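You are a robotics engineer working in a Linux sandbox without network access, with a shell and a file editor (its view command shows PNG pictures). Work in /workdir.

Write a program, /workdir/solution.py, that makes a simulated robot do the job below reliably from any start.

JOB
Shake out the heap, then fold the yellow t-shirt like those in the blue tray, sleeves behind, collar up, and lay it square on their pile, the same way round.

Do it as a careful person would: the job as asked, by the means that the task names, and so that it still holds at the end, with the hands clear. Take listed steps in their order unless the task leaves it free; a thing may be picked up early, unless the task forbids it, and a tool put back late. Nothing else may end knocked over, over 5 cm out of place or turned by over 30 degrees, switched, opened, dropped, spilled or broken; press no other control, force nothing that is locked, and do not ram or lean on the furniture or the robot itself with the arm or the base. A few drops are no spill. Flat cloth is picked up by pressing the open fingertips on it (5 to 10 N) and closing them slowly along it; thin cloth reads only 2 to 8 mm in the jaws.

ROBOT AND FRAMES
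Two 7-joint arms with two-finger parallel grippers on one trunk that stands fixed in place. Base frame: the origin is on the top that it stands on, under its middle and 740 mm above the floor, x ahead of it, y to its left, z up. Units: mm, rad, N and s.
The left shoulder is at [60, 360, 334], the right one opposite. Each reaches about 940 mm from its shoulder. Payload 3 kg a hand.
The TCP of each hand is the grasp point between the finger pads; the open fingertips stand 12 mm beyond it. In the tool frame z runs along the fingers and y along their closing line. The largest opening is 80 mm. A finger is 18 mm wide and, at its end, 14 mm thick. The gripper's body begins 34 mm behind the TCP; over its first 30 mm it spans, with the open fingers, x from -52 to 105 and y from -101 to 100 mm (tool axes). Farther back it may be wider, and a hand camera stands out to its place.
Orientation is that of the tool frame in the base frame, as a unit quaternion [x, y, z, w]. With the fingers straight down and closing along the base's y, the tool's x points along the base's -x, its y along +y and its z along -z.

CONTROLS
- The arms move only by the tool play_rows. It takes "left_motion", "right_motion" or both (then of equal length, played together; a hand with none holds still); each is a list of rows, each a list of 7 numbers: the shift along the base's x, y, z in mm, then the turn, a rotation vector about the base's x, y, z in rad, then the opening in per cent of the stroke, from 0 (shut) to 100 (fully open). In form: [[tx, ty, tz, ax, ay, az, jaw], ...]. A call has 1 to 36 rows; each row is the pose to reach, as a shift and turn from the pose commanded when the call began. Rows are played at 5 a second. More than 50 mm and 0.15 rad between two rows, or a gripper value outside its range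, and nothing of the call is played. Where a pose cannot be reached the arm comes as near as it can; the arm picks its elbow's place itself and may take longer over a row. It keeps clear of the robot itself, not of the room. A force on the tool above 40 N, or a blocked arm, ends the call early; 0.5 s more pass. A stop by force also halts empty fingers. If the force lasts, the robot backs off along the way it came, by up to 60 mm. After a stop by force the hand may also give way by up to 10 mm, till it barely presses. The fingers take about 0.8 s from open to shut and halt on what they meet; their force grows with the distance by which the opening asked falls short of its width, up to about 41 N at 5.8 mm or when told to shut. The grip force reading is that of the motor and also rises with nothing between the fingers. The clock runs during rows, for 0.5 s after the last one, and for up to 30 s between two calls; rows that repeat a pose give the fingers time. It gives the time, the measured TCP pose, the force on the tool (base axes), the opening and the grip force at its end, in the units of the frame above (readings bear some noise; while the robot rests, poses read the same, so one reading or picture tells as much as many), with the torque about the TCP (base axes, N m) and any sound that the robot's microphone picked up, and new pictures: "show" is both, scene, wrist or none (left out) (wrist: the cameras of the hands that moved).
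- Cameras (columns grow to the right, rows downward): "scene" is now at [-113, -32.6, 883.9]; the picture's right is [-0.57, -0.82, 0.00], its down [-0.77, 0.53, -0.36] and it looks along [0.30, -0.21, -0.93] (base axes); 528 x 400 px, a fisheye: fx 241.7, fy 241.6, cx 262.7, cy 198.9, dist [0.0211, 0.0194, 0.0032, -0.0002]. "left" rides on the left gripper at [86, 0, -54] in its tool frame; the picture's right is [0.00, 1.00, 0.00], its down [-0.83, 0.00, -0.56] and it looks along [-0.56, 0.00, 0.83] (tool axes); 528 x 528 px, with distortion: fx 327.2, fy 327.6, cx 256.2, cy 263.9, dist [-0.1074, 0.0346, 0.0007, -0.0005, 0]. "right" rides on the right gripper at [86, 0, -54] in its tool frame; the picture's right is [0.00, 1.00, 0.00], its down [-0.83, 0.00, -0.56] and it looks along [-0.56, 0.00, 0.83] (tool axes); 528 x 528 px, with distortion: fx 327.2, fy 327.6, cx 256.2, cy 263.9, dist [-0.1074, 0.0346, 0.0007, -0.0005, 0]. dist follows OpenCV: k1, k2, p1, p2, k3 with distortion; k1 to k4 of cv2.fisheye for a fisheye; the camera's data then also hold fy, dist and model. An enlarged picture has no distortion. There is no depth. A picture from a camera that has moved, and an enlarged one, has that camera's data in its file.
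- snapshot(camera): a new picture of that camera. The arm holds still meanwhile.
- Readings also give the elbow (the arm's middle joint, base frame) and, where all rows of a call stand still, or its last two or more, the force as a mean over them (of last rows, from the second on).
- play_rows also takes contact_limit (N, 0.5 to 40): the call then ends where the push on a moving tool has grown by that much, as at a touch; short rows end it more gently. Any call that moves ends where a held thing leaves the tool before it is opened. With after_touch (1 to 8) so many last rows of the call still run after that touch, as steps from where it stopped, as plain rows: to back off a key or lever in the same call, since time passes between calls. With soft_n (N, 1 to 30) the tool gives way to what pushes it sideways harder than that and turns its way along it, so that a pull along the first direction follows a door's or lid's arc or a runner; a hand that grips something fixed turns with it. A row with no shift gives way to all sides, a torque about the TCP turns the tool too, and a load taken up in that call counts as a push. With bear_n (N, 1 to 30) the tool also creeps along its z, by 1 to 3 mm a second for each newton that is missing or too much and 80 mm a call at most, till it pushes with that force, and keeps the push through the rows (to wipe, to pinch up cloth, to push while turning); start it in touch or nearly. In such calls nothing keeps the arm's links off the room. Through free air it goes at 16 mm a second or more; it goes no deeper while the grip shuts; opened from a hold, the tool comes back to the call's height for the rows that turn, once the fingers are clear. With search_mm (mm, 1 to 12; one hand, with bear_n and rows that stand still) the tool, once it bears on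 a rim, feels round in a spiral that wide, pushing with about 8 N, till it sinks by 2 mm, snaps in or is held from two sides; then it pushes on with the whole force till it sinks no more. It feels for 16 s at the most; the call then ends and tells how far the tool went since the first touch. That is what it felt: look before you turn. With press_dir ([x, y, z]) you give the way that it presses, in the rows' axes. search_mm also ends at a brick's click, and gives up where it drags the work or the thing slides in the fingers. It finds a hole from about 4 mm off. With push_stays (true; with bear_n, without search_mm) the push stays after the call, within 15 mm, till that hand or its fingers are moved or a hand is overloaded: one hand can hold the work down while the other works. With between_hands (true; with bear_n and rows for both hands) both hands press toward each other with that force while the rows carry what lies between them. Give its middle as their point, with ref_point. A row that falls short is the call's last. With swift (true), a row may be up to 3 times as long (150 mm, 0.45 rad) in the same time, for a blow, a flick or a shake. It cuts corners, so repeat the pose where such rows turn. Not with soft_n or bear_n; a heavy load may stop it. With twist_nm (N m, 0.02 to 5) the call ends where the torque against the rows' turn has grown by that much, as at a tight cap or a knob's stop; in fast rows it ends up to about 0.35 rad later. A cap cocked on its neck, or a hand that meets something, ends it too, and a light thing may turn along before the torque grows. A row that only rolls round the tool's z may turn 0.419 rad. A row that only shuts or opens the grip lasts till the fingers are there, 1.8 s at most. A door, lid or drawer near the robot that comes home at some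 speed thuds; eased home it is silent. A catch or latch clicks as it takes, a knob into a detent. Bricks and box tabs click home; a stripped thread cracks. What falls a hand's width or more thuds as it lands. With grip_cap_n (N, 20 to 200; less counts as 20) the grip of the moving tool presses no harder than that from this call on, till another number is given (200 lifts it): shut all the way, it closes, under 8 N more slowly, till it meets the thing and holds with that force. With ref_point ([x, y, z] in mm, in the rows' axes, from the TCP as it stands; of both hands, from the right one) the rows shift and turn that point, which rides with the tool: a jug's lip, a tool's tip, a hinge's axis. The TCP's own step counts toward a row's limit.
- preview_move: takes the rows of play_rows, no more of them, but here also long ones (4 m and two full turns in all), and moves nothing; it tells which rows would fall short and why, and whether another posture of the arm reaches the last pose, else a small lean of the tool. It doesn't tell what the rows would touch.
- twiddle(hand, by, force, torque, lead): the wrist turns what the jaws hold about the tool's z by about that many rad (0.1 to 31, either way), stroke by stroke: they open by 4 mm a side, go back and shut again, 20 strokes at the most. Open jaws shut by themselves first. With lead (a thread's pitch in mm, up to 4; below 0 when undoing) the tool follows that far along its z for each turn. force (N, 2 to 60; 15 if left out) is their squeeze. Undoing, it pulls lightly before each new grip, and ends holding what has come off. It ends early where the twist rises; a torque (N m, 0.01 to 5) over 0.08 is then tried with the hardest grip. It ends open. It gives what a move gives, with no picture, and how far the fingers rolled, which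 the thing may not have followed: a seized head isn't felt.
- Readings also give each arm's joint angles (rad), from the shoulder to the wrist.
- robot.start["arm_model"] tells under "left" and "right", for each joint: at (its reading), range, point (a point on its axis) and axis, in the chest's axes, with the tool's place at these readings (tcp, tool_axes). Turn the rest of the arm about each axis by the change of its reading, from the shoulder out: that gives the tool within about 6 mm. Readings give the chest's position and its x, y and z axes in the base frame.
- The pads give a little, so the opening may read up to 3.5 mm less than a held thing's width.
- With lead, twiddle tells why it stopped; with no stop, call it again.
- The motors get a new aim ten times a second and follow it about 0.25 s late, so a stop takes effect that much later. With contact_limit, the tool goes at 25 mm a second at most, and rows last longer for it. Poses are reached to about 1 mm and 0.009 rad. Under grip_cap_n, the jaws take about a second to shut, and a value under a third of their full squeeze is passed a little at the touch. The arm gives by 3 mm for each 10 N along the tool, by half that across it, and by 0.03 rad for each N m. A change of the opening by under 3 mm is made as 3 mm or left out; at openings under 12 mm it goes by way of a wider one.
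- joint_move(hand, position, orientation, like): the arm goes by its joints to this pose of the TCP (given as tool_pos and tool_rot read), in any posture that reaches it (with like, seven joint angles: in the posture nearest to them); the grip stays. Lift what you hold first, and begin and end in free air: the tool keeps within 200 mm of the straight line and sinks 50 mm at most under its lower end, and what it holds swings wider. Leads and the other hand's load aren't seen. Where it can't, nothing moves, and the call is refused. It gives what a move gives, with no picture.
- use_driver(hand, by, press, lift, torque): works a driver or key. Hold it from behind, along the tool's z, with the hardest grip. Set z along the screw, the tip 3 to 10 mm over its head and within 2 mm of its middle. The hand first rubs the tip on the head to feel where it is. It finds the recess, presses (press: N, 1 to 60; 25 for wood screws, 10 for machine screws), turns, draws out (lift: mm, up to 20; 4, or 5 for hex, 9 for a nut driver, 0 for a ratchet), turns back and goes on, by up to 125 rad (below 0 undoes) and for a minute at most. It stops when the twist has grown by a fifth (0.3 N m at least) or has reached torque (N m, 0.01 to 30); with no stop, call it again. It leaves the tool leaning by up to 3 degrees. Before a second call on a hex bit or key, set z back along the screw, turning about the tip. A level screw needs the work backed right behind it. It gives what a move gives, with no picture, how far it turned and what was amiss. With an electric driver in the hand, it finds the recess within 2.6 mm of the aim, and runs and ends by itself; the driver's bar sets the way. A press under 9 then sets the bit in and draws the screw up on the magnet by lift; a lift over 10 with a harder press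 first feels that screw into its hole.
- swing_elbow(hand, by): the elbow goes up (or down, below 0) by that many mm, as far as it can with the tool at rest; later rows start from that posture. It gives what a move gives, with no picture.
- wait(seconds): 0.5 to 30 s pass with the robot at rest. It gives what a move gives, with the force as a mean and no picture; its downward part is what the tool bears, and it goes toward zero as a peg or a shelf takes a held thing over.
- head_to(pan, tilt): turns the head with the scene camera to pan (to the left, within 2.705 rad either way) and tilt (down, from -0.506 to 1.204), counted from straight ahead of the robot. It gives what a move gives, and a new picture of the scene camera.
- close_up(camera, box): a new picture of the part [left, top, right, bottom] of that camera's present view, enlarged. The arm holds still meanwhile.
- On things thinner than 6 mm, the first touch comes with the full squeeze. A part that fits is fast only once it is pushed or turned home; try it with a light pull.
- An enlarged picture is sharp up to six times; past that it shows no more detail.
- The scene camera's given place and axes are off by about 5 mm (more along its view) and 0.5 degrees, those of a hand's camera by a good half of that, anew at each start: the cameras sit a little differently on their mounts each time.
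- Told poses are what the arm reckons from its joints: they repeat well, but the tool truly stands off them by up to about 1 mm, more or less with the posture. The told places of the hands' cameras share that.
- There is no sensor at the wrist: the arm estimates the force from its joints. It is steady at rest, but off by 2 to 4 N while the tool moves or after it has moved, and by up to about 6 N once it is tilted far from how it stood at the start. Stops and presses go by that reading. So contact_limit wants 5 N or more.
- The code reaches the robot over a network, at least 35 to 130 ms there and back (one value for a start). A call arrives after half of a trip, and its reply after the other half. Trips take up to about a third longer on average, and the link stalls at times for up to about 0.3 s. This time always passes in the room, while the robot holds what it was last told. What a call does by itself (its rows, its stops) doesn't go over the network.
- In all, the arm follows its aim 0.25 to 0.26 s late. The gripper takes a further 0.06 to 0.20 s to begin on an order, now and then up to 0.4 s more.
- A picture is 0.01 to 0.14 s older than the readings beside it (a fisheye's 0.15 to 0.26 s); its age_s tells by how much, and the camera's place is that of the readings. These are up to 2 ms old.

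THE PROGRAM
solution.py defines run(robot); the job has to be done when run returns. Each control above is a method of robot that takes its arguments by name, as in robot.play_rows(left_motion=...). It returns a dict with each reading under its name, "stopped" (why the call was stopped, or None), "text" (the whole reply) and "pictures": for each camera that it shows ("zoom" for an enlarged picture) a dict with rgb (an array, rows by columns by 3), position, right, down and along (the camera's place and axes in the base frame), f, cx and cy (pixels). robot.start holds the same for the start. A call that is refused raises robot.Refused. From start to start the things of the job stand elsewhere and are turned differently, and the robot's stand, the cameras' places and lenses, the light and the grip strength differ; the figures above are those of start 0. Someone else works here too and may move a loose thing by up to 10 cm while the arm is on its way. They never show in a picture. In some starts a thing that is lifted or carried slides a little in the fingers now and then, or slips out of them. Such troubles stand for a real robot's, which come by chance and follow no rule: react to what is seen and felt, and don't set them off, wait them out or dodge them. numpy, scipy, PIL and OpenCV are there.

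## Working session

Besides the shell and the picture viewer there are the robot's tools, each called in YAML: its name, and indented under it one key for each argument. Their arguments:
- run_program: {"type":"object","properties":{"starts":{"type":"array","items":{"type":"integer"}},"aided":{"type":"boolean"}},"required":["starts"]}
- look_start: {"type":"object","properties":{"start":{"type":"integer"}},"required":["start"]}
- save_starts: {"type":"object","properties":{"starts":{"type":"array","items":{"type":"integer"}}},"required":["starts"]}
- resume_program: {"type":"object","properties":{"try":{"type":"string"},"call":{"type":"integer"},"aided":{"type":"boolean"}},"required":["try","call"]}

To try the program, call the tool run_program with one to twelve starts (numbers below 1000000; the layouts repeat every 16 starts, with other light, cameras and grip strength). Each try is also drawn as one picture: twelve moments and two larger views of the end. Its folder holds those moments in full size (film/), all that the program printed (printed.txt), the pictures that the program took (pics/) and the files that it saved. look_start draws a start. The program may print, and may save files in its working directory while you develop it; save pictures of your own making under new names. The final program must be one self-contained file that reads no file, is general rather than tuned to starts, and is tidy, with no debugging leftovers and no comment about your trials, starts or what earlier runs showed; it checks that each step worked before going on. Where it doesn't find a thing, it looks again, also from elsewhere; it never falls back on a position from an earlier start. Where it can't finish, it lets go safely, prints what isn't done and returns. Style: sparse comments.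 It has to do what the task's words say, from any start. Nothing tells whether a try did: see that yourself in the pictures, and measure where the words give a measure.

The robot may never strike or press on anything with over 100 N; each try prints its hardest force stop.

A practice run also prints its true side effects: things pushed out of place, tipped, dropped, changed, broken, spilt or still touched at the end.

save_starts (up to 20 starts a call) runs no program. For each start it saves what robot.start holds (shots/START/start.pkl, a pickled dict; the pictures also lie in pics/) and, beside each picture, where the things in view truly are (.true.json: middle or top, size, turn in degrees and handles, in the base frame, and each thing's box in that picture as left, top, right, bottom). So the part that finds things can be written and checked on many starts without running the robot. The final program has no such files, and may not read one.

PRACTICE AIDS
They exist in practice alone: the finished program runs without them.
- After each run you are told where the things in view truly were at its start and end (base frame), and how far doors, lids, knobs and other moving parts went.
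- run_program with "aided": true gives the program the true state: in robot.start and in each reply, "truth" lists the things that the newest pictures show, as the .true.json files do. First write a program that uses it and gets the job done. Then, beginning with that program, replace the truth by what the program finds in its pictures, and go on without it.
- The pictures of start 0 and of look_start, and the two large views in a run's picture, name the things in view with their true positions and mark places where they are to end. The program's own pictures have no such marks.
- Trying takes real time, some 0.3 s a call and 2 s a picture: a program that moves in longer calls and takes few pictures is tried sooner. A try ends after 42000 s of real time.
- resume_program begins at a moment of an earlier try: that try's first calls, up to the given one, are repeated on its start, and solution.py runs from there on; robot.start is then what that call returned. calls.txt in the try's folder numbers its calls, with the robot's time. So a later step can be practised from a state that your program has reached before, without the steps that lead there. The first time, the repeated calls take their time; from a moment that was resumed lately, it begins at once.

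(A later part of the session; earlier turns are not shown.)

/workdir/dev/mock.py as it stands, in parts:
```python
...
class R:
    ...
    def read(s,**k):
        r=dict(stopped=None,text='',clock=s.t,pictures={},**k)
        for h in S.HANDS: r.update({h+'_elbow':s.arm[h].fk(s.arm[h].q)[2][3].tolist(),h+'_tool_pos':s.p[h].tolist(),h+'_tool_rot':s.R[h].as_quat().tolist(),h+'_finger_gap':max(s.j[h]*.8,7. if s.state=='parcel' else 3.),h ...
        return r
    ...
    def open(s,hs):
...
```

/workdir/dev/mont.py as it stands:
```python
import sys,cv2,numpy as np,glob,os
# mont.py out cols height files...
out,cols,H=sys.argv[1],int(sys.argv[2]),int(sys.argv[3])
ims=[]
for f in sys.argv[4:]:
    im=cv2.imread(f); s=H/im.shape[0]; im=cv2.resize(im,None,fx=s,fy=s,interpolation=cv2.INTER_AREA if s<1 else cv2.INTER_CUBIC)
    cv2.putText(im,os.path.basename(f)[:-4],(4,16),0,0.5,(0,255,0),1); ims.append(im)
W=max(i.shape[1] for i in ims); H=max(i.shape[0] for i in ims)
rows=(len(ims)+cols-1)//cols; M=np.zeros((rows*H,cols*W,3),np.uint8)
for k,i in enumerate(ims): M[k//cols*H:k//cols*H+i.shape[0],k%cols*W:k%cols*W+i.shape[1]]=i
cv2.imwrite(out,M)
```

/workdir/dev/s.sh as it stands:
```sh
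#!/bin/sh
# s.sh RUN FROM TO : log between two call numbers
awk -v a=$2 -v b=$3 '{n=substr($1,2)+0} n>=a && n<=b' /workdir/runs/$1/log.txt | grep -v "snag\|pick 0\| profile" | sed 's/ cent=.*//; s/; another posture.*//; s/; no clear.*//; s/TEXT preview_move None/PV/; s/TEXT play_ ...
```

```bash
cd /workdir; dev/s.sh 030_start154 106 120;  echo; dev/s.sh 030_start154 267 292 | cut -c1-170
```

```text
[106 184s] strip [187. 439.] 0.92
[106 184s] draw 15 strip
[106 184s] effort 3099 slide 60
[108 187s]   mv 4999 l [658,33,110] F[0,0,0] g42.7 q[0.2,0.7,0.3,1.7,0.1,0.8,-1.4] r [625,-103,110] F[1,1,-1] g42.7 q[0.4,0.5,0.0,2.0,0.4,0.6,-1.4]
[109 187s] set 0 of 6 False
[110 190s]   mv 5114 l [658,32,21] F[0,-1,2] g42.7 q[0.2,0.9,0.3,1.6,0.1,0.7,-1.4] r [626,-107,22] F[1,0,1] g42.7 q[0.3,0.7,0.1,1.9,0.4,0.5,-1.4]
[111 193s]   mv 5239 l [644,35,16] F[3,-3,6] g10.4 q[0.2,0.9,0.3,1.7,0.1,0.6,-1.4] r [611,-103,17] F[3,0,7] g13.9 q[0.3,0.7,0.1,2.0,0.5,0.4,-1.4]
[112 194s]   mv 5311 l [642,35,20] F[0,-2,1] g4.2 q[0.2,0.8,0.3,1.7,0.1,0.6,-1.4] r [610,-103,21] F[2,1,-1] g4.2 q[0.3,0.7,0.1,2.0,0.4,0.4,-1.4]
[112 194s] gaps [4.2,4.2]
[113 198s]   mv 5530 l [306,86,32] F[1,0,3] g4.2 q[-0.0,0.4,0.7,2.8,0.1,-0.0,-1.2] r [295,-49,31] F[2,-1,0] g4.2 q[0.3,0.5,0.8,2.6,1.4,-0.2,-1.8]
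[114 201s]   mv 5638 l [281,89,107] F[1,0,0] g40.1 q[-1.0,0.2,1.8,2.9,0.1,0.2,-1.1] r [269,-47,108] F[0,0,-2] g40.1 q[0.6,0.0,0.5,2.8,1.0,0.1,-1.3]
[115 204s]   mv 5661 l [566,562,348] F[1,0,-1] g40.1 q[-2.6,-0.5,2.0,1.7,0.3,1.7,-0.3] r [520,-400,380] F[1,1,-2] g40.1 q[-0.3,-0.3,0.2,2.3,0.1,1.2,-0.7]
[116 208s]   mv 5674 l [567,562,348] F[-2,-2,-1] g40.1 q[-0.4,0.2,-0.0,1.7,-0.0,1.6,-0.0]
[117 208s] tray [511. 540.] -178 [225. 284.] moved [0. 0.] 360.0
[117 208s] pile [510. 544.] -176 [183. 224.] 0 ('err',array([ 1.,-1.]),0.5)
[118 211s]   mv 5685 l [409,-4,376] F[1,-1,-1] g40.1 q[0.2,-0.0,0.6,1.9,0.0,1.5,-0.0] r [520,-400,379] F[1,1,-1] g40.1 q[-0.3,-0.3,0.2,2.3,0.1,1.2,-0.7]
[119 214s]   mv 5695 l [409,-6,376] F[2,-1,0] g40.1 q[0.2,-0.0,0.6,1.9,0.0,1.5,-0.0]
[120 214s] parcel [186. 206.] 0.93 [-19. -19.] at [375.  12.] 171 872
[120 214s] draw 16 parcel
[120 214s] REJECTED parcel
[120 214s] shirt area 35564 True None yoke 0.36/0.53 []
[120 214s] draw 17 state
[120 214s] grips []
[120 214s] set NONE of 0 least inf slack 0.0

[267 440s] strip [188. 435.] 0.93
[267 440s] draw 38 strip
[267 440s] effort 5113 slide 0
[268 440s]   PV left hand : row 13,14,15,16,17,18,19 (row 13: joint 1 at its end (1 is at the shoulder); short by 15.0 mm and 0.0 rad
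[269 440s]   PV left hand : row 13,14,15,16,17,18,19,20 (row 13: joint 1 at its end (1 is at the shoulder); short by 15.0 mm and 0.0 rad
[270 440s]   PV left hand : row 13,14,15,16,17,18,19,20 (row 13: joint 1 at its end (1 is at the shoulder); short by 15.0 mm and 0.0 rad
[271 440s]   PV left hand : row 13,14,15,16,17,18,19,20 (row 13: joint 1 at its end (1 is at the shoulder); short by 15.0 mm and 0.0 rad
[272 440s]   PV left hand : row 9,10,11,12,13,14,15 (row 9: joint 1 at its end (1 is at the shoulder); short by 47.0 mm and 0.0 rad
[273 440s]   PV left hand : row 8,9,13,14,15 (row 8: the arm would meet the other arm; short by 8.0 mm and 0.07 rad
[274 443s]   mv 11600 l [520,399,380] F[0,1,0] g40.5 q[0.1,-0.3,-0.2,2.3,-0.0,1.2,-0.6] r [520,-399,380] F[0,1,0] g40.3 q[-0.1,-0.3,-0.0,2.3,0.0,1.2,-0.6]
[276 448s]   mv 11615 l [269,76,110] F[0,0,1] g40.5 q[2.2,-0.1,-1.5,3.0,-0.6,-0.0,-0.2] r [268,-66,109] F[2,0,-1] g40.3 q[1.1,-0.0,0.1,2.9,1.1,0.0,-1.5]
[276 448s] REFUSED joint_move it found no way there; nothing moved
[277 448s]   PV left hand : row 2,3,4,5,6,7,8 (row 2: joint 1 at its end (1 is at the shoulder); short by 15.0 mm and 0.0 rad
[278 452s]   mv 11626 l [520,400,380] F[-2,-2,-1] g40.5 q[1.2,-0.7,-1.0,2.2,-0.6,1.4,-0.1] r [520,-399,380] F[1,0,-1] g40.3 q[-0.1,-0.3,-0.0,2.3,0.0,1.2,-0.6]
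[279 455s]   mv 11635 l [520,400,380] F[-2,-2,-1] g40.5 q[-0.1,-0.3,-0.0,2.3,0.0,1.2,-0.6]
[281 460s]   mv 11651 l [269,76,110] F[0,-1,0] g40.5 q[2.2,-0.1,-1.5,3.0,-0.6,-0.0,-0.3] r [267,-66,110] F[1,1,0] g40.3 q[1.0,-0.0,0.1,2.9,1.1,0.1,-1.5]
[281 460s] REFUSED joint_move it found no way there; nothing moved
[282 460s]   PV left hand : row 2,3,4,5,6,7,8,9 (row 2: joint 1,4 at its end (1 is at the shoulder); short by 16.0 mm and 0.0 rad
[283 463s]   mv 11662 l [520,400,380] F[1,-3,0] g40.5 q[1.2,-0.7,-1.0,2.2,-0.6,1.3,-0.1] r [520,-400,380] F[-1,0,-1] g40.3 q[-0.1,-0.3,-0.0,2.3,-0.0,1.2,-0.6]
[284 466s]   mv 11671 l [520,400,380] F[0,-1,2] g40.5 q[-0.1,-0.3,-0.0,2.3,-0.0,1.2,-0.6]
[286 471s]   mv 11687 l [269,76,110] F[1,0,2] g40.5 q[2.2,-0.1,-1.4,3.0,-0.6,-0.0,-0.3] r [268,-66,110] F[1,2,0] g40.3 q[1.1,-0.0,0.1,2.9,1.1,0.0,-1.5]
[286 471s] REFUSED joint_move it found no way there; nothing moved
[287 471s]   PV left hand : row 2,3,4,5,6,7,8,9 (row 2: joint 1 at its end (1 is at the shoulder); short by 15.0 mm and 0.0 rad
[288 474s]   mv 11697 l [520,400,380] F[0,-1,0] g40.5 q[1.2,-0.7,-1.0,2.2,-0.6,1.3,-0.1] r [519,-401,381] F[0,1,1] g40.3 q[-0.1,-0.3,-0.0,2.3,0.0,1.2,-0.6]
[289 477s]   mv 11705 l [520,400,380] F[-1,-2,0] g40.5 q[-0.1,-0.3,-0.0,2.3,-0.0,1.2,-0.6]
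[291 481s]   mv 11720 l [269,76,110] F[0,-1,0] g40.5 q[2.2,-0.1,-1.4,3.0,-0.6,-0.0,-0.3] r [267,-65,109] F[0,0,0] g40.3 q[1.0,-0.0,0.1,2.9,1.1,0.0,-1.5]
[291 481s] REFUSED joint_move it found no way there; nothing moved
[292 481s]   PV left hand : row 2,3,4,5,6,7,8,9 (row 2: joint 1 at its end (1 is at the shoulder); short by 15.0 mm and 0.0 rad
[292 481s] set NONE of 6 least 88.0 slack 42.0
[292 481s] set NONE of 0 least inf slack 42.0
[292 481s] REJECTED strip
[292 481s] shirt area 75832 False None yoke 0.35/0.44 []
[292 481s] draw 39 state
[292 481s] grips []
[292 481s] set NONE of 0 least inf slack 0.0
```

```bash
cd /workdir; python3 dev/mont.py view/m.png 4 330 runs/030_start154/d15_strip.png runs/030_start154/d16_parcel.png runs/030_start158/d31_strip.png runs/030_start158/d33_parcel.png $(ls runs/030_start150/d*_parcel.png) runs/030_start152/d27_strip.png runs/030_start159/d24_strip.png runs/030_start152/d*badhalf.png; W=170 dev/s.sh 030_start150 204 280 | grep -v " mv\|peek\|draw\|gaps\|pile\|tray"; grep -c "was blocked" runs/02[4-9]*/log.txt runs/030*/log.txt | grep -v ":0"
```

```text
[204 284s] parcel [191. 238.] 0.88 [  4. -12.] at [568. 135.] 31 2800
[204 284s] plans [(8494,'park',440,20,90),(8593,'park',410,50,75),(8917,'park',410,-40,90),(9535,'park',380,-10,105)]
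[208 290s] set 0 of 1 False
[208 290s] move park [440.  20.] 91
[219 309s]   TX None left hand out of reach,approached as far as the arm can: row 1 (row 1: the arm would meet the other arm; short by 35.0 mm and 0.192 rad)
[220 310s]   TX None left hand out of reach,approached as far as the arm can: row 1 (row 1: the arm would meet the other arm; short by 10.0 mm and 0.052 rad)
[221 310s]   TX None left hand out of reach,approached as far as the arm can: row 1 (row 1: the arm would meet the other arm; short by 56.0 mm and 0.297 rad)
[223 319s] JUMPED []
[226 322s] parcel [205. 232.] 0.89 [  5. -21.] at [441.  26.] 85 2588
[226 322s] plans [(2819,'slide',650,260,136),(2917,'slide',590,290,136),(3174,'slide',560,320,151),(7016,'park',440,50,85)]
[227 322s]   PV left hand : row 15 (row 15: the arm would meet the other arm; short by 40.0 mm and 0.0 rad
[227 322s] pick NONE of 1 0.0 False
[228 322s]   PV left hand : row 15 (row 15: the arm would meet the other arm; short by 40.0 mm and 0.0 rad
[228 322s] pick NONE of 1 0.0 False
[229 322s]   PV left hand : row 15 (row 15: the arm would meet the other arm; short by 40.0 mm and 0.0 rad
[229 322s] pick NONE of 1 0.0 False
[230 322s]   PV left hand : row 15 (row 15: the arm would meet the other arm; short by 40.0 mm and 0.0 rad
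[231 322s]   PV left hand : row 9,10,11,12 (row 9: the arm would meet the other arm; short by 10.0 mm and 0.035 rad
[235 330s] REFUSED joint_move it found no way there; nothing moved
[237 333s] set 0 of 2 True
[237 333s] move park [440.  50.] 85
[254 363s] parcel [204. 241.] 0.88 [ -2. -16.] at [450.  50.] 85 2344
[254 363s] plans [(2812,'slide',650,260,136),(3100,'slide',560,320,151),(6831,'slide',590,290,136),(6958,'park',470,50,114)]
[255 363s]   PV left hand : row 16 (row 16: the arm would meet the other arm; short by 9.0 mm and 0.052 rad
[255 363s] pick NONE of 1 0.0 False
[256 363s]   PV left hand : row 16 (row 16: the arm would meet the other arm; short by 9.0 mm and 0.052 rad
[256 363s] pick NONE of 1 0.0 False
[257 363s]   PV left hand : row 16 (row 16: the arm would meet the other arm; short by 9.0 mm and 0.052 rad
[257 363s] pick NONE of 1 0.0 False
[258 363s]   PV left hand : row 21,33,34 (row 21: the arm would meet the other arm; short by 9.0 mm and 0.052 rad
[259 363s]   PV left hand : row 11,12 (row 11: the arm would meet the other arm; short by 6.0 mm and 0.017 rad
[265 374s] set 0 of 2 True
[265 374s] move park [470.  50.] 115
[280 400s] parcel [209. 240.] 0.86 [ -4. -16.] at [472.  53.] 116 2100
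[280 400s] REJECTED parcel
[280 400s] shirt area 42996 True None yoke 0.33/0.49 ['9.3/217','12.3/204']
[280 400s] grips ['side 13.3','side 16.3','side 18.9','side 21.0']
runs/024_start61/log.txt:2
runs/025_start77/log.txt:2
runs/027_start91/log.txt:2
runs/028_start97/log.txt:3
runs/028_start99/log.txt:1
runs/030_start152/log.txt:2
runs/030_start158/log.txt:2[ WARN:0@0.044] global loadsave.cpp:275 findDecoder imread_('runs/030_start152/d*badhalf.png'): can't open/read file: check file path/integrity
Traceback (most recent call last):
  File "/workdir/dev/mont.py", line 6, in <module>
    im=cv2.imread(f); s=H/im.shape[0]; im=cv2.resize(im,None,fx=s,fy=s,interpolation=cv2.INTER_AREA if s<1 else cv2.INTER_CUBIC)
                          ^^^^^^^^
AttributeError: 'NoneType' object has no attribute 'shape'
```

View /workdir/view/m.png

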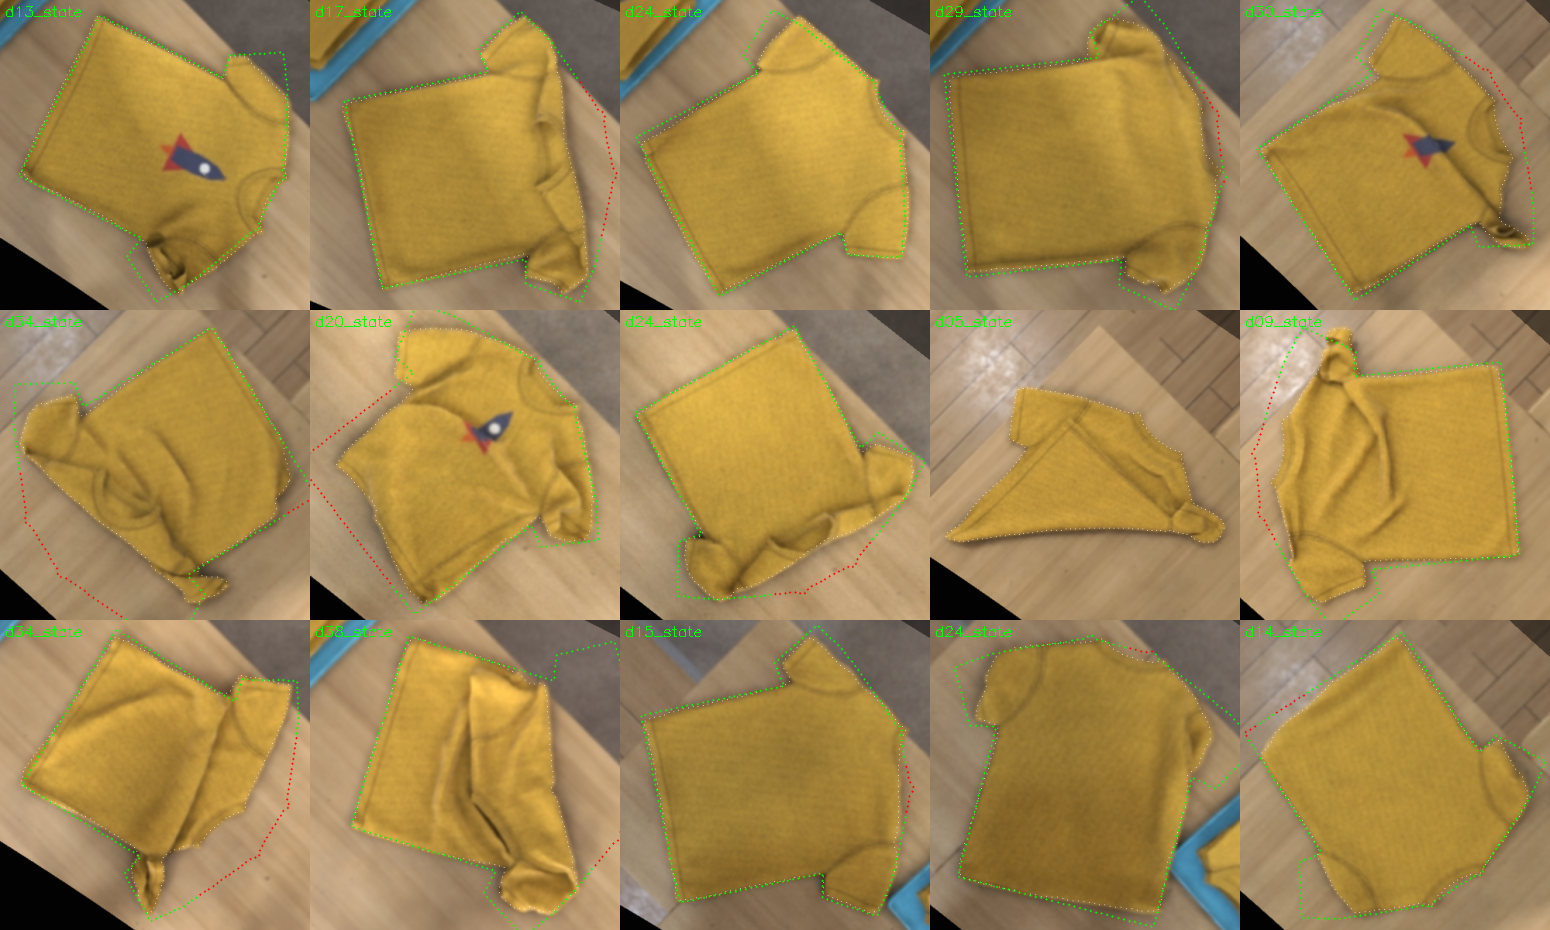

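```bash
cd /workdir; python3 dev/mont.py view/m.png 5 300 runs/030_start154/d15_strip.png runs/030_start154/d16_parcel.png runs/030_start158/d31_strip.png runs/030_start158/d33_parcel.png $(ls runs/030_start150/d*_parcel.png) runs/030_start152/d27_strip.png runs/030_start159/d24_strip.png $(ls runs/030_start1{44,62,48,56,53}/d*_final.png | awk 'NR%2==1'); grep -h "was blocked" runs/02[4-9]*/log.txt | grep TEXT | cut -c1-150; grep -h "left the tool" runs/0[12]*/log.txt runs/030*/log.txt | grep SETBACK | cut -c1-100
```

```text
[52 249s]   TEXT play_rows stopped in row 6 (left hand): the arm was blocked (arm near the other arm); the commanded pose is now the measured one 
[14 21s]   TEXT play_rows stopped in row 5 (left hand): the arm was blocked (arm near the other arm); the commanded pose is now the measured one right
[114 158s]   TEXT play_rows stopped in row 15 (left hand): the arm was blocked (arm near the other arm); the commanded pose is now the measured one 
[118 171s]   TEXT play_rows stopped in row 4 (left hand): the arm was blocked (arm near the other arm); the commanded pose is now the measured one 
[122 174s]   TEXT play_rows stopped in row 1 (left hand): the arm was blocked (arm near the other arm); the commanded pose is now the measured one lef
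[228 345s]   TEXT play_rows stopped in row 8 (right hand): the arm was blocked (forearm on the other arm); the commanded pose is now the measured one 
[36 47s] SETBACK stopped in row 4 (right hand): the held thing left the tool; the commanded pose is 
[210 280s] SETBACK stopped in row 5 (right hand): the held thing left the tool; the commanded pose i
```

View /workdir/view/m.png

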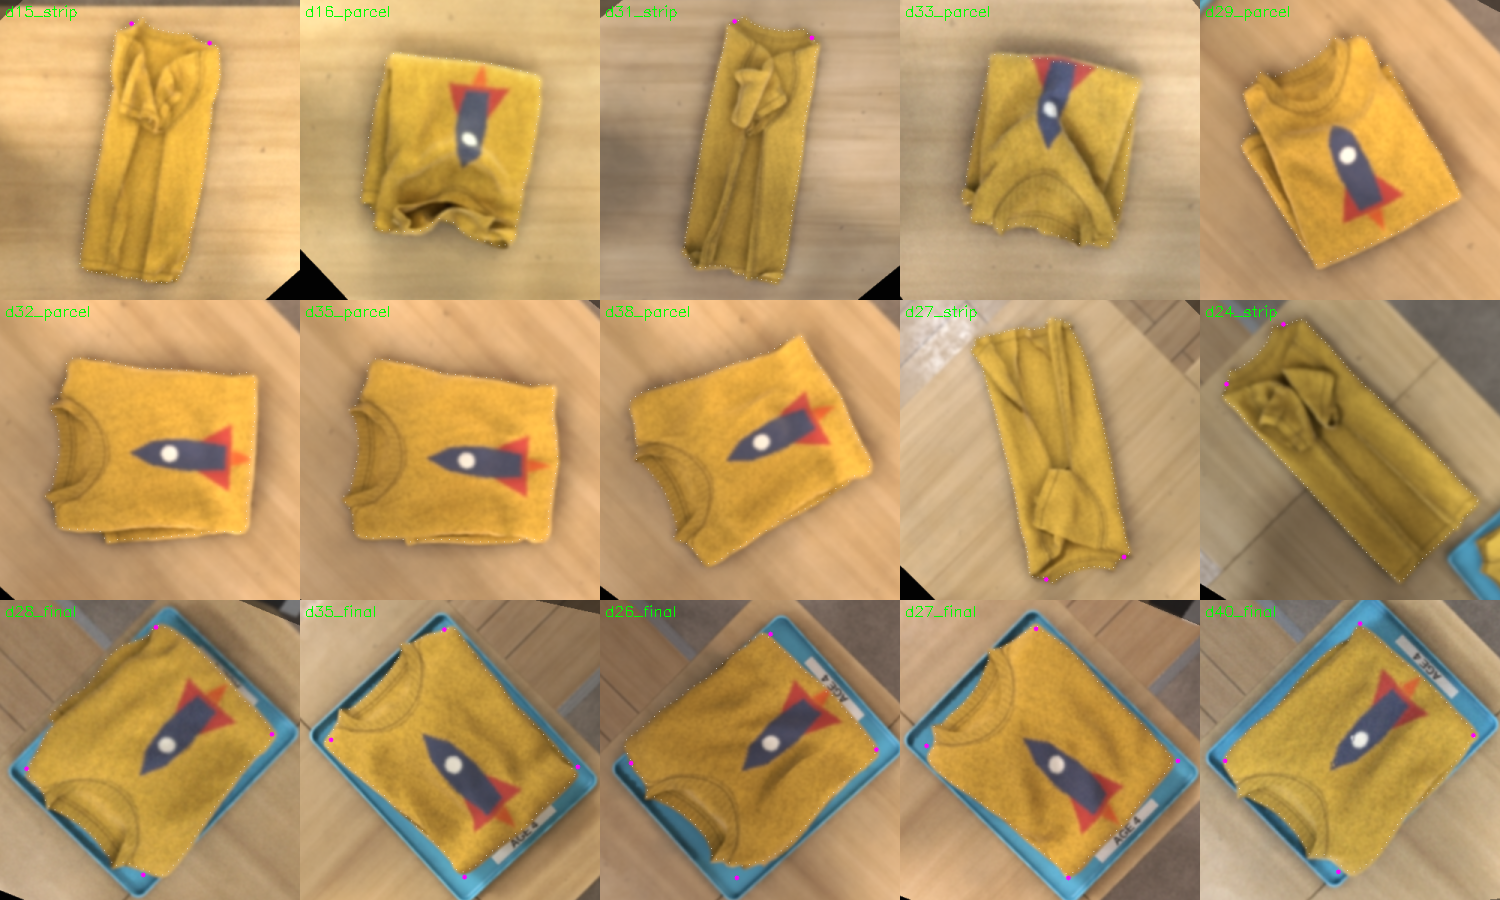

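```bash
cd /workdir; cat > dev/t21.py <<'EOF'
import re,glob,numpy as np
rows=[]
for f in sorted(glob.glob('runs/0[23]*/log.txt')):
    if int(f[5:8])<24: continue
    L=open(f).read().split('\n'); slide=None
    for i,l in enumerate(L):
        if re.search(r'\] strip \[',l): slide='?'; hem=None; setn=None; drawl=[x for x in L[i:i+4] if 'draw' in x]; mv=[]
        m=re.search(r'effort (\d+) slide (\d+)',l)
        if m and slide=='?': slide=int(m[2]); eff=int(m[1])
        m=re.search(r'\] set (\d) of',l)
        if m and slide is not None and setn is None: setn=m[1]
        m=re.search(r'\] parcel \[(.*?)\] ([\d.]+) \[(.*?)\] at \[(.*?)\] (-?\d+)',l)
        if m and slide is not None:
            a=re.search(r'own_=(\S+)',drawl[0]); b=re.search(r'own_=(\S+)',L[i+1])
            d=None
            if a and b:
                a=np.array(eval(a[1]))[:2,:2].mean(0); b=np.array(eval(b[1]))[:2,:2].mean(0); d=int(np.linalg.norm(a-b))
            rows.append((slide,f[5:-8],eff,setn,m[1],m[2],m[3],m[4],m[5],d)); slide=None
for r in sorted(rows): print(*r)
EOF
python3 dev/t21.py
```

```text
Traceback (most recent call last):
  File "/workdir/dev/t21.py", line 18, in <module>
    rows.append((slide,f[5:-8],eff,setn,m[1],m[2],m[3],m[4],m[5],d)); slide=None
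                               ^^^
NameError: name 'eff' is not defined
```

```bash
cd /workdir; sed -i 's/^rows=\[\]/rows=[]; eff=0/; s/for r in sorted(rows)/for r in sorted([r for r in rows if r[0]!="?"])/' dev/t21.py; python3 dev/t21.py
```

```text
0 027_start76 18400 0 193. 231. 0.83  11. -21. 544. 115. 29 18
0 027_start81 15162 0 200. 209. 0.92 -10. -35. 368.  18. 148 4
0 027_start83 16524 0 180. 218. 0.87  -7. -15. 548. 116. 31 4
0 027_start88 20453 0 177. 207. 0.89  11. -20. 529. 113. 43 6
0 028_start107 22778 3 186. 222. 0.9   5. -21.  399. -113. -82 16
0 028_start96 17486 0 194. 216. 0.9   6. -12. 593. -22. -43 3
0 028_start97 9575 0 190. 234. 0.91   9. -21. 404. 106. 105 10
0 029_start128 17854 0 181. 221. 0.89   4. -12. 596.  -9. -38 4
0 029_start136 21835 0 191. 187. 0.83  3. 10. 563. -64. -40 8
0 029_start138 3777 0 190. 193. 0.92  9. 28. 641.  11. -1 5
0 029_start139 21632 0 188. 226. 0.89  -5. -17. 550. 100. 42 3
0 030_start144 19148 0 189. 224. 0.9  -9. -20. 583.  -9. -39 12
30 027_start79 31828 0 225. 210. 0.82  -8. -13. 358. -32. -116 21
30 027_start81 16261 0 201. 223. 0.87  -5. -23. 370.  18. 148 20
30 027_start84 20574 0 170. 208. 0.93   8. -22. 512. 107. 43 23
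30 028_start95 31658 0 199. 239. 0.85  -5. -24. 346.  -5. -135 12
30 029_start132 18381 0 187. 234. 0.87  -8. -16. 564.  90. 36 8
30 029_start140 20350 0 188. 234. 0.92   0. -24. 366. -83. -120 22
30 030_start149 9495 0 183. 227. 0.92   6. -25. 335.  15. -150 20
30 030_start150 15937 0 191. 238. 0.88   4. -12. 568. 135. 31 20
30 030_start156 26172 0 191. 236. 0.9  -1. -19. 530.  96. 43 20
60 027_start87 3524 2 179. 209. 0.91   1. -13. 447.  66. 96 39
60 028_start106 2936 0 186. 226. 0.92   9. -24. 375.  -7. 176 47
60 028_start110 2756 0 195. 239. 0.89 -16. -20. 385.  42. 170 46
60 029_start137 19484 2 186. 226. 0.9   7. -17. 562. 174. 34 16
60 030_start154 3099 0 186. 206. 0.93 -19. -19. 375.  12. 171 41
60 030_start158 3137 0 180. 202. 0.93   8. -45. 384.  -9. 171 49
90 027_start89 10360 0 190. 204. 0.93  -1. -37. 498. 199. 90 74
90 028_start109 2890 0 187. 212. 0.91  -0. -22. 393.  14. 175 72
90 029_start142 4250 0 187. 211. 0.88 -15. -26. 474. -78. -84 73
90 029_start143 12216 0 196. 241. 0.9   8. -21. 434. 189. 107 76
120 027_start85 3620 0 192. 215. 0.89  -5. -25. 403.  58. 174 105
120 027_start91 11488 0 194. 223. 0.92  -5. -35. 375.  35. -172 109
120 028_start101 3012 0 200. 216. 0.93   2. -32. 400.  40. 168 102
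120 028_start102 4071 0 195. 228. 0.92   1. -26. 388.  43. 169 108
120 028_start105 10574 0 193. 217. 0.89   7. -16. 461. 186. 98 109
120 028_start107 12011 0 200. 228. 0.89  -0. -35. 352.  27. -168 106
120 028_start99 11802 0 186. 220. 0.92   4. -17. 376.  32. -165 110
120 029_start130 13609 0 205. 216. 0.93  14. -23. 431. 211. 99 99
120 029_start146 15524 0 201. 209. 0.9   5. -16. 410. 147. 65 100
120 030_start147 11659 0 180. 217. 0.88   0. -16. 346.  -1. 177 108
120 030_start148 12259 0 193. 240. 0.89 -13. -26. 335.  38. -166 105
120 030_start153 10090 0 194. 218. 0.86   6. -27. 496. 190. 90 96
120 030_start162 13185 0 201. 218. 0.88  12. -18. 432. 220. 95 110
```

```bash
cd /workdir; grep -n "SETBACK" runs/030_start15[38]/log.txt | cut -c1-100; W=190 dev/s.sh 030_start147 235 256 | grep -v "peek\|draw"; echo; n=$(grep "SETBACK" runs/030_start153/log.txt | head -1 | cut -c2-4); W=190 dev/s.sh 030_start153 $((n-8)) $n | grep -v "peek\|draw"; echo; W=190 dev/s.sh 030_start158 140 149 | grep -v "peek\|draw"
```

```text
runs/030_start153/log.txt:119:[99 147s] SETBACK a pose was out of reach
runs/030_start158/log.txt:188:[149 214s] SETBACK a pose was out of reach
runs/030_start158/log.txt:274:[217 325s] SETBACK stopped in row 15 (left hand): the arm was blocked 
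runs/030_start158/log.txt:325:[265 391s] SETBACK the lowest tip was not caught
[235 357s] set 0 of 1 False
[235 357s] move park [380. 110.] -108
[236 360s]   mv 10037 l [438,65,27] F[1,-2,2] g48.4 q[0.2,0.5,0.4,2.3,0.3,0.5,-1.4] r [436,-79,27] F[0,-2,1] g49.1 q[0.5,0.5,0.0,2.3,0.7,0.6,-1.6]
[237 362s]   mv 10118 l [424,65,21] F[2,-2,4] g16.4 q[0.2,0.5,0.4,2.3,0.3,0.5,-1.4] r [422,-79,21] F[4,-3,4] g18.3 q[0.5,0.5,0.1,2.4,0.7,0.5,-1.6]
[238 365s]   mv 10252 l [424,66,27] F[1,-2,2] g7.0 q[0.2,0.5,0.4,2.3,0.3,0.5,-1.4] r [422,-78,26] F[0,-1,1] g8.6 q[0.5,0.5,0.1,2.4,0.7,0.6,-1.6]
[238 365s] gaps [7.0,8.6]
[239 367s]   mv 10348 l [368,66,192] F[1,-1,1] g7.0 q[0.1,-0.2,0.7,2.7,0.6,0.5,-1.4] r [366,-73,193] F[0,-1,0] g8.2 q[0.7,-0.2,0.1,2.7,0.4,0.4,-1.1]
[240 370s]   mv 10519 l [277,12,202] F[-1,0,1] g7.0 q[-0.1,-0.6,1.3,2.7,0.8,0.6,0.2] r [410,-26,202] F[0,-2,0] g8.2 q[0.7,0.1,-0.0,2.3,0.3,0.9,-2.3]
[242 374s]   mv 10837 l [335,189,40] F[0,0,2] g7.0 q[-1.9,-0.3,2.5,3.0,-0.3,-0.4,0.6] r [468,153,39] F[0,-1,-1] g8.2 q[0.8,0.8,0.0,1.7,0.3,0.8,-2.2]
[244 376s]   mv 10920 l [342,212,75] F[-1,0,1] g57.7 q[-1.6,-0.2,2.0,3.0,-0.5,-0.2,0.7] r [475,173,75] F[-1,-1,-1] g58.1 q[0.9,0.8,0.0,1.6,0.3,0.9,-2.1]
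[245 377s]   TX None left hand out of reach,approached as far as the arm can: row 3 (row 3: the arm would meet the robot's body; short by 28.0 mm and 0.0 rad)
[245 377s]   mv 10924 l [343,211,84] F[-1,0,0] g57.7 q[-1.3,-0.2,1.7,3.0,-0.5,-0.2,0.6] r [475,173,111] F[1,-1,0] g58.1 q[0.9,0.7,0.0,1.6,0.3,0.9,-2.1]
[246 378s]   TX None left hand out of reach,approached as far as the arm can: row 1 (row 1: the arm would meet the robot's body; short by 30.0 mm and 0.0 rad)
[246 378s]   mv 10927 l [343,211,84] F[-1,0,0] g57.7 q[-1.3,-0.2,1.7,3.0,-0.5,-0.2,0.6] r [476,173,124] F[1,-1,-1] g58.1 q[0.9,0.7,0.0,1.6,0.3,1.0,-2.1]
[247 379s]   TX None left hand out of reach,approached as far as the arm can: row 1 (row 1: the arm would meet the robot's body; short by 30.0 mm and 0.0 rad)
[247 379s]   mv 10930 l [343,211,84] F[-1,1,0] g57.7 q[-1.3,-0.2,1.7,3.0,-0.5,-0.2,0.6] r [475,173,132] F[0,-2,-1] g58.1 q[0.9,0.7,0.0,1.6,0.2,1.0,-2.1]
[248 380s]   TX None left hand out of reach,approached as far as the arm can: row 1 (row 1: the arm would meet the robot's body; short by 30.0 mm and 0.0 rad)
[248 380s]   mv 10934 l [343,211,84] F[-1,0,0] g57.7 q[-1.3,-0.2,1.7,3.0,-0.5,-0.2,0.6] r [476,173,136] F[0,-1,-1] g58.1 q[0.9,0.7,0.0,1.6,0.2,1.0,-2.1]
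[249 381s]   TX None left hand out of reach,approached as far as the arm can: row 1 (row 1: the arm would meet the robot's body; short by 30.0 mm and 0.0 rad)
[249 381s]   mv 10937 l [343,211,84] F[-1,0,0] g57.7 q[-1.3,-0.2,1.7,3.0,-0.5,-0.2,0.6] r [475,174,138] F[0,-1,0] g58.1 q[0.9,0.7,0.0,1.6,0.2,1.0,-2.1]
[250 382s]   TX None left hand out of reach,approached as far as the arm can: row 1 (row 1: the arm would meet the robot's body; short by 30.0 mm and 0.0 rad)
[250 382s]   mv 10939 l [343,211,84] F[-1,0,0] g57.7 q[-1.3,-0.2,1.7,3.0,-0.5,-0.2,0.6] r [476,173,139] F[-1,-2,0] g58.1 q[0.9,0.7,0.0,1.6,0.2,1.0,-2.1]
[251 382s]   TX None left hand out of reach,approached as far as the arm can: row 1 (row 1: the arm would meet the robot's body; short by 30.0 mm and 0.0 rad)
[251 382s]   mv 10941 l [343,211,84] F[-1,0,0] g57.7 q[-1.3,-0.2,1.7,3.0,-0.5,-0.2,0.6] r [474,173,139] F[0,-1,0] g58.1 q[0.9,0.7,0.0,1.6,0.2,1.0,-2.1]
[252 383s]   TX None left hand out of reach,approached as far as the arm can: row 1 (row 1: the arm would meet the robot's body; short by 30.0 mm and 0.0 rad)
[252 383s]   mv 10944 l [343,211,84] F[-1,0,0] g57.7 q[-1.3,-0.2,1.7,3.0,-0.5,-0.2,0.6] r [476,173,140] F[0,-2,0] g58.1 q[0.9,0.7,0.0,1.6,0.2,1.0,-2.1]
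[253 384s]   TX None left hand out of reach,approached as far as the arm can: row 1 (row 1: the arm would meet the robot's body; short by 30.0 mm and 0.0 rad)
[253 384s]   mv 10947 l [343,211,84] F[-1,0,0] g57.7 q[-1.3,-0.2,1.7,3.0,-0.5,-0.2,0.6] r [475,174,140] F[0,-2,0] g58.1 q[0.9,0.7,0.0,1.6,0.2,1.0,-2.1]
[254 385s]   TX None left hand out of reach,approached as far as the arm can: row 1 (row 1: the arm would meet the robot's body; short by 30.0 mm and 0.0 rad)
[254 385s]   mv 10949 l [343,211,84] F[-1,0,0] g57.7 q[-1.3,-0.2,1.7,3.0,-0.5,-0.2,0.6] r [475,173,140] F[0,-2,0] g58.1 q[0.9,0.7,0.0,1.6,0.2,1.0,-2.1]
[254 385s] SETBACK a pose was out of reach
[256 386s]   TX None left hand out of reach,approached as far as the arm can: row 1 (row 1: the arm would meet the robot's body; short by 4.0 mm and 0.0 rad)
[256 386s]   mv 10955 l [343,211,84] F[-1,0,0] g49.9 q[-1.3,-0.2,1.8,3.0,-0.5,-0.2,0.6]

[91 133s]   mv 4089 l [398,324,111] F[2,-2,-1] g35.0 q[0.2,-0.1,-0.2,2.9,-0.3,0.2,-1.2] r [304,19,110] F[-1,1,0] g36.5 q[0.2,0.2,0.7,2.5,-0.5,0.5,-0.2]
[92 134s]   mv 4094 r [304,20,110] F[0,1,0] g36.5 q[0.6,0.2,0.4,2.5,-0.4,0.5,-0.3]
[93 134s] set 0 of 2 False
[94 137s]   mv 4150 l [336,330,18] F[1,-1,4] g35.0 q[0.9,0.5,-0.9,2.9,-1.2,-0.4,-0.3] r [304,20,17] F[0,0,0] g36.5 q[0.7,0.5,0.2,2.5,-0.7,0.3,-0.0]
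[95 140s]   mv 4340 l [352,331,16] F[2,0,4] g6.5 q[0.8,0.5,-0.9,2.8,-1.3,-0.4,-0.2] r [319,21,16] F[-2,0,8] g6.1 q[0.7,0.5,0.2,2.4,-0.7,0.3,-0.1]
[96 141s]   mv 4427 l [351,330,22] F[2,0,0] g2.7 q[0.8,0.5,-0.9,2.8,-1.3,-0.3,-0.2] r [319,19,20] F[1,1,0] g3.4 q[0.7,0.5,0.2,2.4,-0.7,0.3,-0.1]
[96 141s] gaps [2.7,3.4]
[97 143s]   mv 4576 l [417,334,23] F[-1,0,3] g2.7 q[0.6,0.7,-0.7,2.2,-2.4,-0.6,0.9] r [481,26,24] F[0,1,0] g3.4 q[0.4,0.7,0.3,2.1,-0.5,0.5,-0.5]
[98 146s]   TX None left hand out of reach,approached as far as the arm can: row 6 (row 6: joint 5,6 at its end (1 is at the shoulder); short by 11.0 mm and 0.017 rad)
[98 146s]   mv 4680 l [441,336,59] F[3,0,0] g40.7 q[0.3,0.6,-0.3,2.1,-2.9,-0.6,1.4] r [506,26,70] F[0,0,-2] g39.5 q[0.3,0.6,0.4,2.0,-0.4,0.6,-0.6]
[99 147s]   TX None left hand out of reach,approached as far as the arm can: row 1 (row 1: joint 5,6 at its end (1 is at the shoulder); short by 31.0 mm and 0.017 rad)
[99 147s]   mv 4684 l [440,336,66] F[2,-2,0] g40.7 q[0.3,0.5,-0.3,2.1,-2.9,-0.6,1.4] r [505,27,98] F[0,0,0] g39.5 q[0.3,0.5,0.4,2.1,-0.4,0.6,-0.6]
[99 147s] SETBACK a pose was out of reach

[140 207s]   TX None left hand out of reach,approached as far as the arm can: row 12 (row 12: joint 1 at its end (1 is at the shoulder); short by 14.0 mm and 0.0 rad)
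[140 207s]   mv 6253 l [610,-54,123] F[-2,-3,0] g2.8 q[2.9,-1.6,-1.6,1.5,-1.6,1.6,-1.9] r [310,-65,114] F[0,2,0] g2.8 q[0.4,0.0,0.4,2.7,0.0,0.5,0.8]
[141 208s]   TX None left hand out of reach,approached as far as the arm can: row 1 (row 1: joint 1 at its end (1 is at the shoulder); short by 28.0 mm and 0.0 rad)
[141 208s]   mv 6282 l [610,-55,122] F[0,-2,-1] g2.8 q[2.9,-1.6,-1.6,1.5,-1.6,1.6,-1.9] r [310,-82,99] F[0,2,-1] g2.8 q[0.4,0.1,0.4,2.7,0.0,0.5,0.8]
[142 208s]   TX None left hand out of reach,approached as far as the arm can: row 1 (row 1: joint 1 at its end (1 is at the shoulder); short by 28.0 mm and 0.0 rad)
[142 208s]   mv 6308 l [610,-55,122] F[0,-2,-1] g2.8 q[2.9,-1.6,-1.6,1.5,-1.6,1.6,-1.9] r [310,-89,90] F[0,1,-2] g2.8 q[0.4,0.1,0.4,2.7,-0.0,0.4,0.8]
[143 209s]   TX None left hand out of reach,approached as far as the arm can: row 1 (row 1: joint 1 at its end (1 is at the shoulder); short by 28.0 mm and 0.0 rad)
[143 209s]   mv 6336 l [611,-54,121] F[-1,-1,0] g2.8 q[2.9,-1.6,-1.6,1.5,-1.6,1.5,-1.9] r [310,-92,87] F[1,0,0] g2.8 q[0.4,0.1,0.4,2.7,-0.0,0.4,0.8]
[144 210s]   TX None left hand out of reach,approached as far as the arm can: row 1 (row 1: joint 1 at its end (1 is at the shoulder); short by 28.0 mm and 0.0 rad)
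[144 210s]   mv 6362 l [611,-55,120] F[-2,-2,0] g2.8 q[2.9,-1.6,-1.6,1.5,-1.6,1.5,-1.9] r [311,-95,85] F[0,0,0] g2.8 q[0.4,0.1,0.4,2.8,-0.0,0.4,0.8]
[145 211s]   TX None left hand out of reach,approached as far as the arm can: row 1 (row 1: joint 1 at its end (1 is at the shoulder); short by 28.0 mm and 0.0 rad)
[145 211s]   mv 6385 l [611,-55,119] F[-3,-3,0] g2.8 q[2.9,-1.6,-1.6,1.5,-1.6,1.5,-1.9] r [310,-96,84] F[0,0,2] g2.8 q[0.4,0.1,0.4,2.8,-0.0,0.4,0.8]
[146 212s]   TX None left hand out of reach,approached as far as the arm can: row 1 (row 1: joint 1 at its end (1 is at the shoulder); short by 27.0 mm and 0.017 rad)
[146 212s]   mv 6408 l [612,-55,119] F[-2,-1,-1] g2.8 q[2.9,-1.6,-1.6,1.5,-1.6,1.5,-1.9] r [310,-96,84] F[0,-1,1] g2.8 q[0.4,0.1,0.4,2.8,-0.0,0.4,0.8]
[147 213s]   TX None left hand out of reach,approached as far as the arm can: row 1 (row 1: joint 1 at its end (1 is at the shoulder); short by 27.0 mm and 0.017 rad)
[147 213s]   mv 6429 l [613,-54,118] F[-2,-1,-1] g2.8 q[2.9,-1.6,-1.6,1.5,-1.6,1.5,-1.9] r [310,-97,83] F[1,2,0] g2.8 q[0.4,0.1,0.4,2.8,-0.0,0.4,0.8]
[148 214s]   TX None left hand out of reach,approached as far as the arm can: row 1 (row 1: joint 1 at its end (1 is at the shoulder); short by 28.0 mm and 0.017 rad)
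[148 214s]   mv 6452 l [613,-54,117] F[-3,-2,0] g2.8 q[2.9,-1.6,-1.6,1.5,-1.6,1.5,-1.9] r [310,-97,83] F[0,0,0] g2.8 q[0.4,0.1,0.4,2.8,-0.0,0.4,0.8]
[149 214s]   TX None left hand out of reach,approached as far as the arm can: row 1 (row 1: joint 1 at its end (1 is at the shoulder); short by 27.0 mm and 0.017 rad)
[149 214s]   mv 6476 l [614,-54,116] F[-4,-1,0] g2.8 q[2.9,-1.6,-1.6,1.5,-1.6,1.5,-1.9] r [311,-97,83] F[0,2,1] g2.8 q[0.4,0.1,0.4,2.8,-0.0,0.4,0.8]
[149 214s] SETBACK a pose was out of reach
```

```bash
cd /workdir; ls dev shots | tr '\n' ' '; grep -h -B1 -A1 "was blocked" runs/02[4-9]*/log.txt runs/030_start158/log.txt | grep " mv " | cut -c1-220
```

```text
dev: base0.py base1.py build.sh e.py e28.py e28b.py ed.py edge_test.py edges_test.py elb.py geo.py kin.py l.sh lab.py lay16.py ld.py mkset.py mock.py mockall.sh mont.py pile_test.py pv.py pv2.py pv3.py r.sh s.sh set.pkl snag_test.py state_12.pkl states.pkl states.py t1.py t10.py t11.py t12.py t13.py t14.py t15.py t16.py t17.py t18.py t19.py t2.py t20.py t21.py t3.py t4.py t5.py t6.py t7.py t8.py t9.py yoke.py  shots: 0 1 10 11 12 13 14 15 2 3 4 5 6 7 8 9 # Notes (dev)
[52 249s]   mv 658 l [469, 98, 137] F[0, 2, 1] g48.8 q[0.1, 0.2, 0.4, 2.7, -0.1, 0.0, -1.1] e(-116,-48) r [406, -87, 129] F[0, -2, 2] g47.7 q[-0.9, -0.7, 1.8, 2.6, 1.5, 0.4, -1.6] e(-95,-212)
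[13 18s]   mv 94 r [346, 254, 62] F[0, -1, 2] g4.0 q[0.9, 0.8, 0.2, 1.7, -0.2, 0.7, -0.8] e(-272,-233)
[14 21s]   mv 210 l [520, 399, 381] F[-1, -1, 0] g80.0 q[1.1, -0.6, -1.0, 2.2, -0.5, 1.3, -0.2] e(113,157) r [345, 255, 373] F[-1, 1, 0] g4.0 q[0.8, 0.4, 0.4, 1.5, -0.1, 1.2, -0.9] e(-180,-155)
[114 158s]   mv 4221 l [334, 101, 89] F[2, -1, 0] g4.2 q[0.1, 0.1, 0.8, 2.8, 0.9, 0.1, -1.5] e(-110,-65) r [354, -35, 88] F[-2, 1, 0] g3.8 q[0.3, 0.2, 0.6, 2.7, 0.4, 0.2, -1.3] e(-141,-77)
[117 168s]   mv 3692 l [321, 178, 32] F[-2, 0, 0] g3.5 q[1.6, 0.4, -0.9, 2.9, -0.7, -0.1, 1.6] e(-166,-173) r [452, 210, 32] F[0, 0, 0] g2.7 q[1.0, 1.0, -0.1, 1.4, 0.2, 1.0, -2.5] e(-300,-250)
[118 171s]   mv 3816 l [320, 182, 32] F[-2, 3, -2] g40.5 q[1.6, 0.4, -1.0, 2.9, -0.9, -0.2, 1.8] e(-169,-178) r [452, 215, 33] F[2, 0, 2] g39.6 q[1.0, 1.0, -0.1, 1.3, 0.2, 1.0, -2.5] e(-301,-250)
[121 173s]   mv 3893 r [452, 215, 37] F[1, 1, 1] g49.6 q[1.0, 1.0, -0.1, 1.3, 0.2, 1.0, -2.5] e(-300,-250)
[122 174s]   mv 3913 l [320, 182, 36] F[-1, 1, -2] g50.4 q[1.6, 0.4, -1.0, 2.9, -0.9, -0.1, 1.8] e(-164,-170)
[227 343s]   mv 7140 l [524, -146, 77] F[2, -1, 1] g10.1 q[0.2, 1.0, 0.7, 1.6, -0.5, 0.9, -1.6] e(-274,-111) r [400, -212, 77] F[0, 0, 1] g10.1 q[0.5, 0.2, 0.2, 2.8, 1.4, -0.1, -1.2] e(-133,-76)
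[228 345s]   mv 7201 l [532, -142, 65] F[1, -1, 1] g10.1 q[0.2, 1.0, 0.7, 1.5, -0.5, 0.9, -1.6] e(-278,-114) r [396, -210, 70] F[2, 0, 1] g10.1 q[0.5, 0.2, 0.2, 2.7, 1.5, -0.1, -1.4] e(-143,-79)
[217 325s]   mv 8805 l [341, 66, 86] F[1, 0, 0] g3.2 q[-0.2, 0.2, 0.9, 2.8, 0.3, 0.1, -1.3] e(-123,-45) r [322, -67, 86] F[0, 0, -1] g1.6 q[0.7, 0.1, 0.2, 2.7, 1.1, 0.1, -1.5] e(-124,-97)
```

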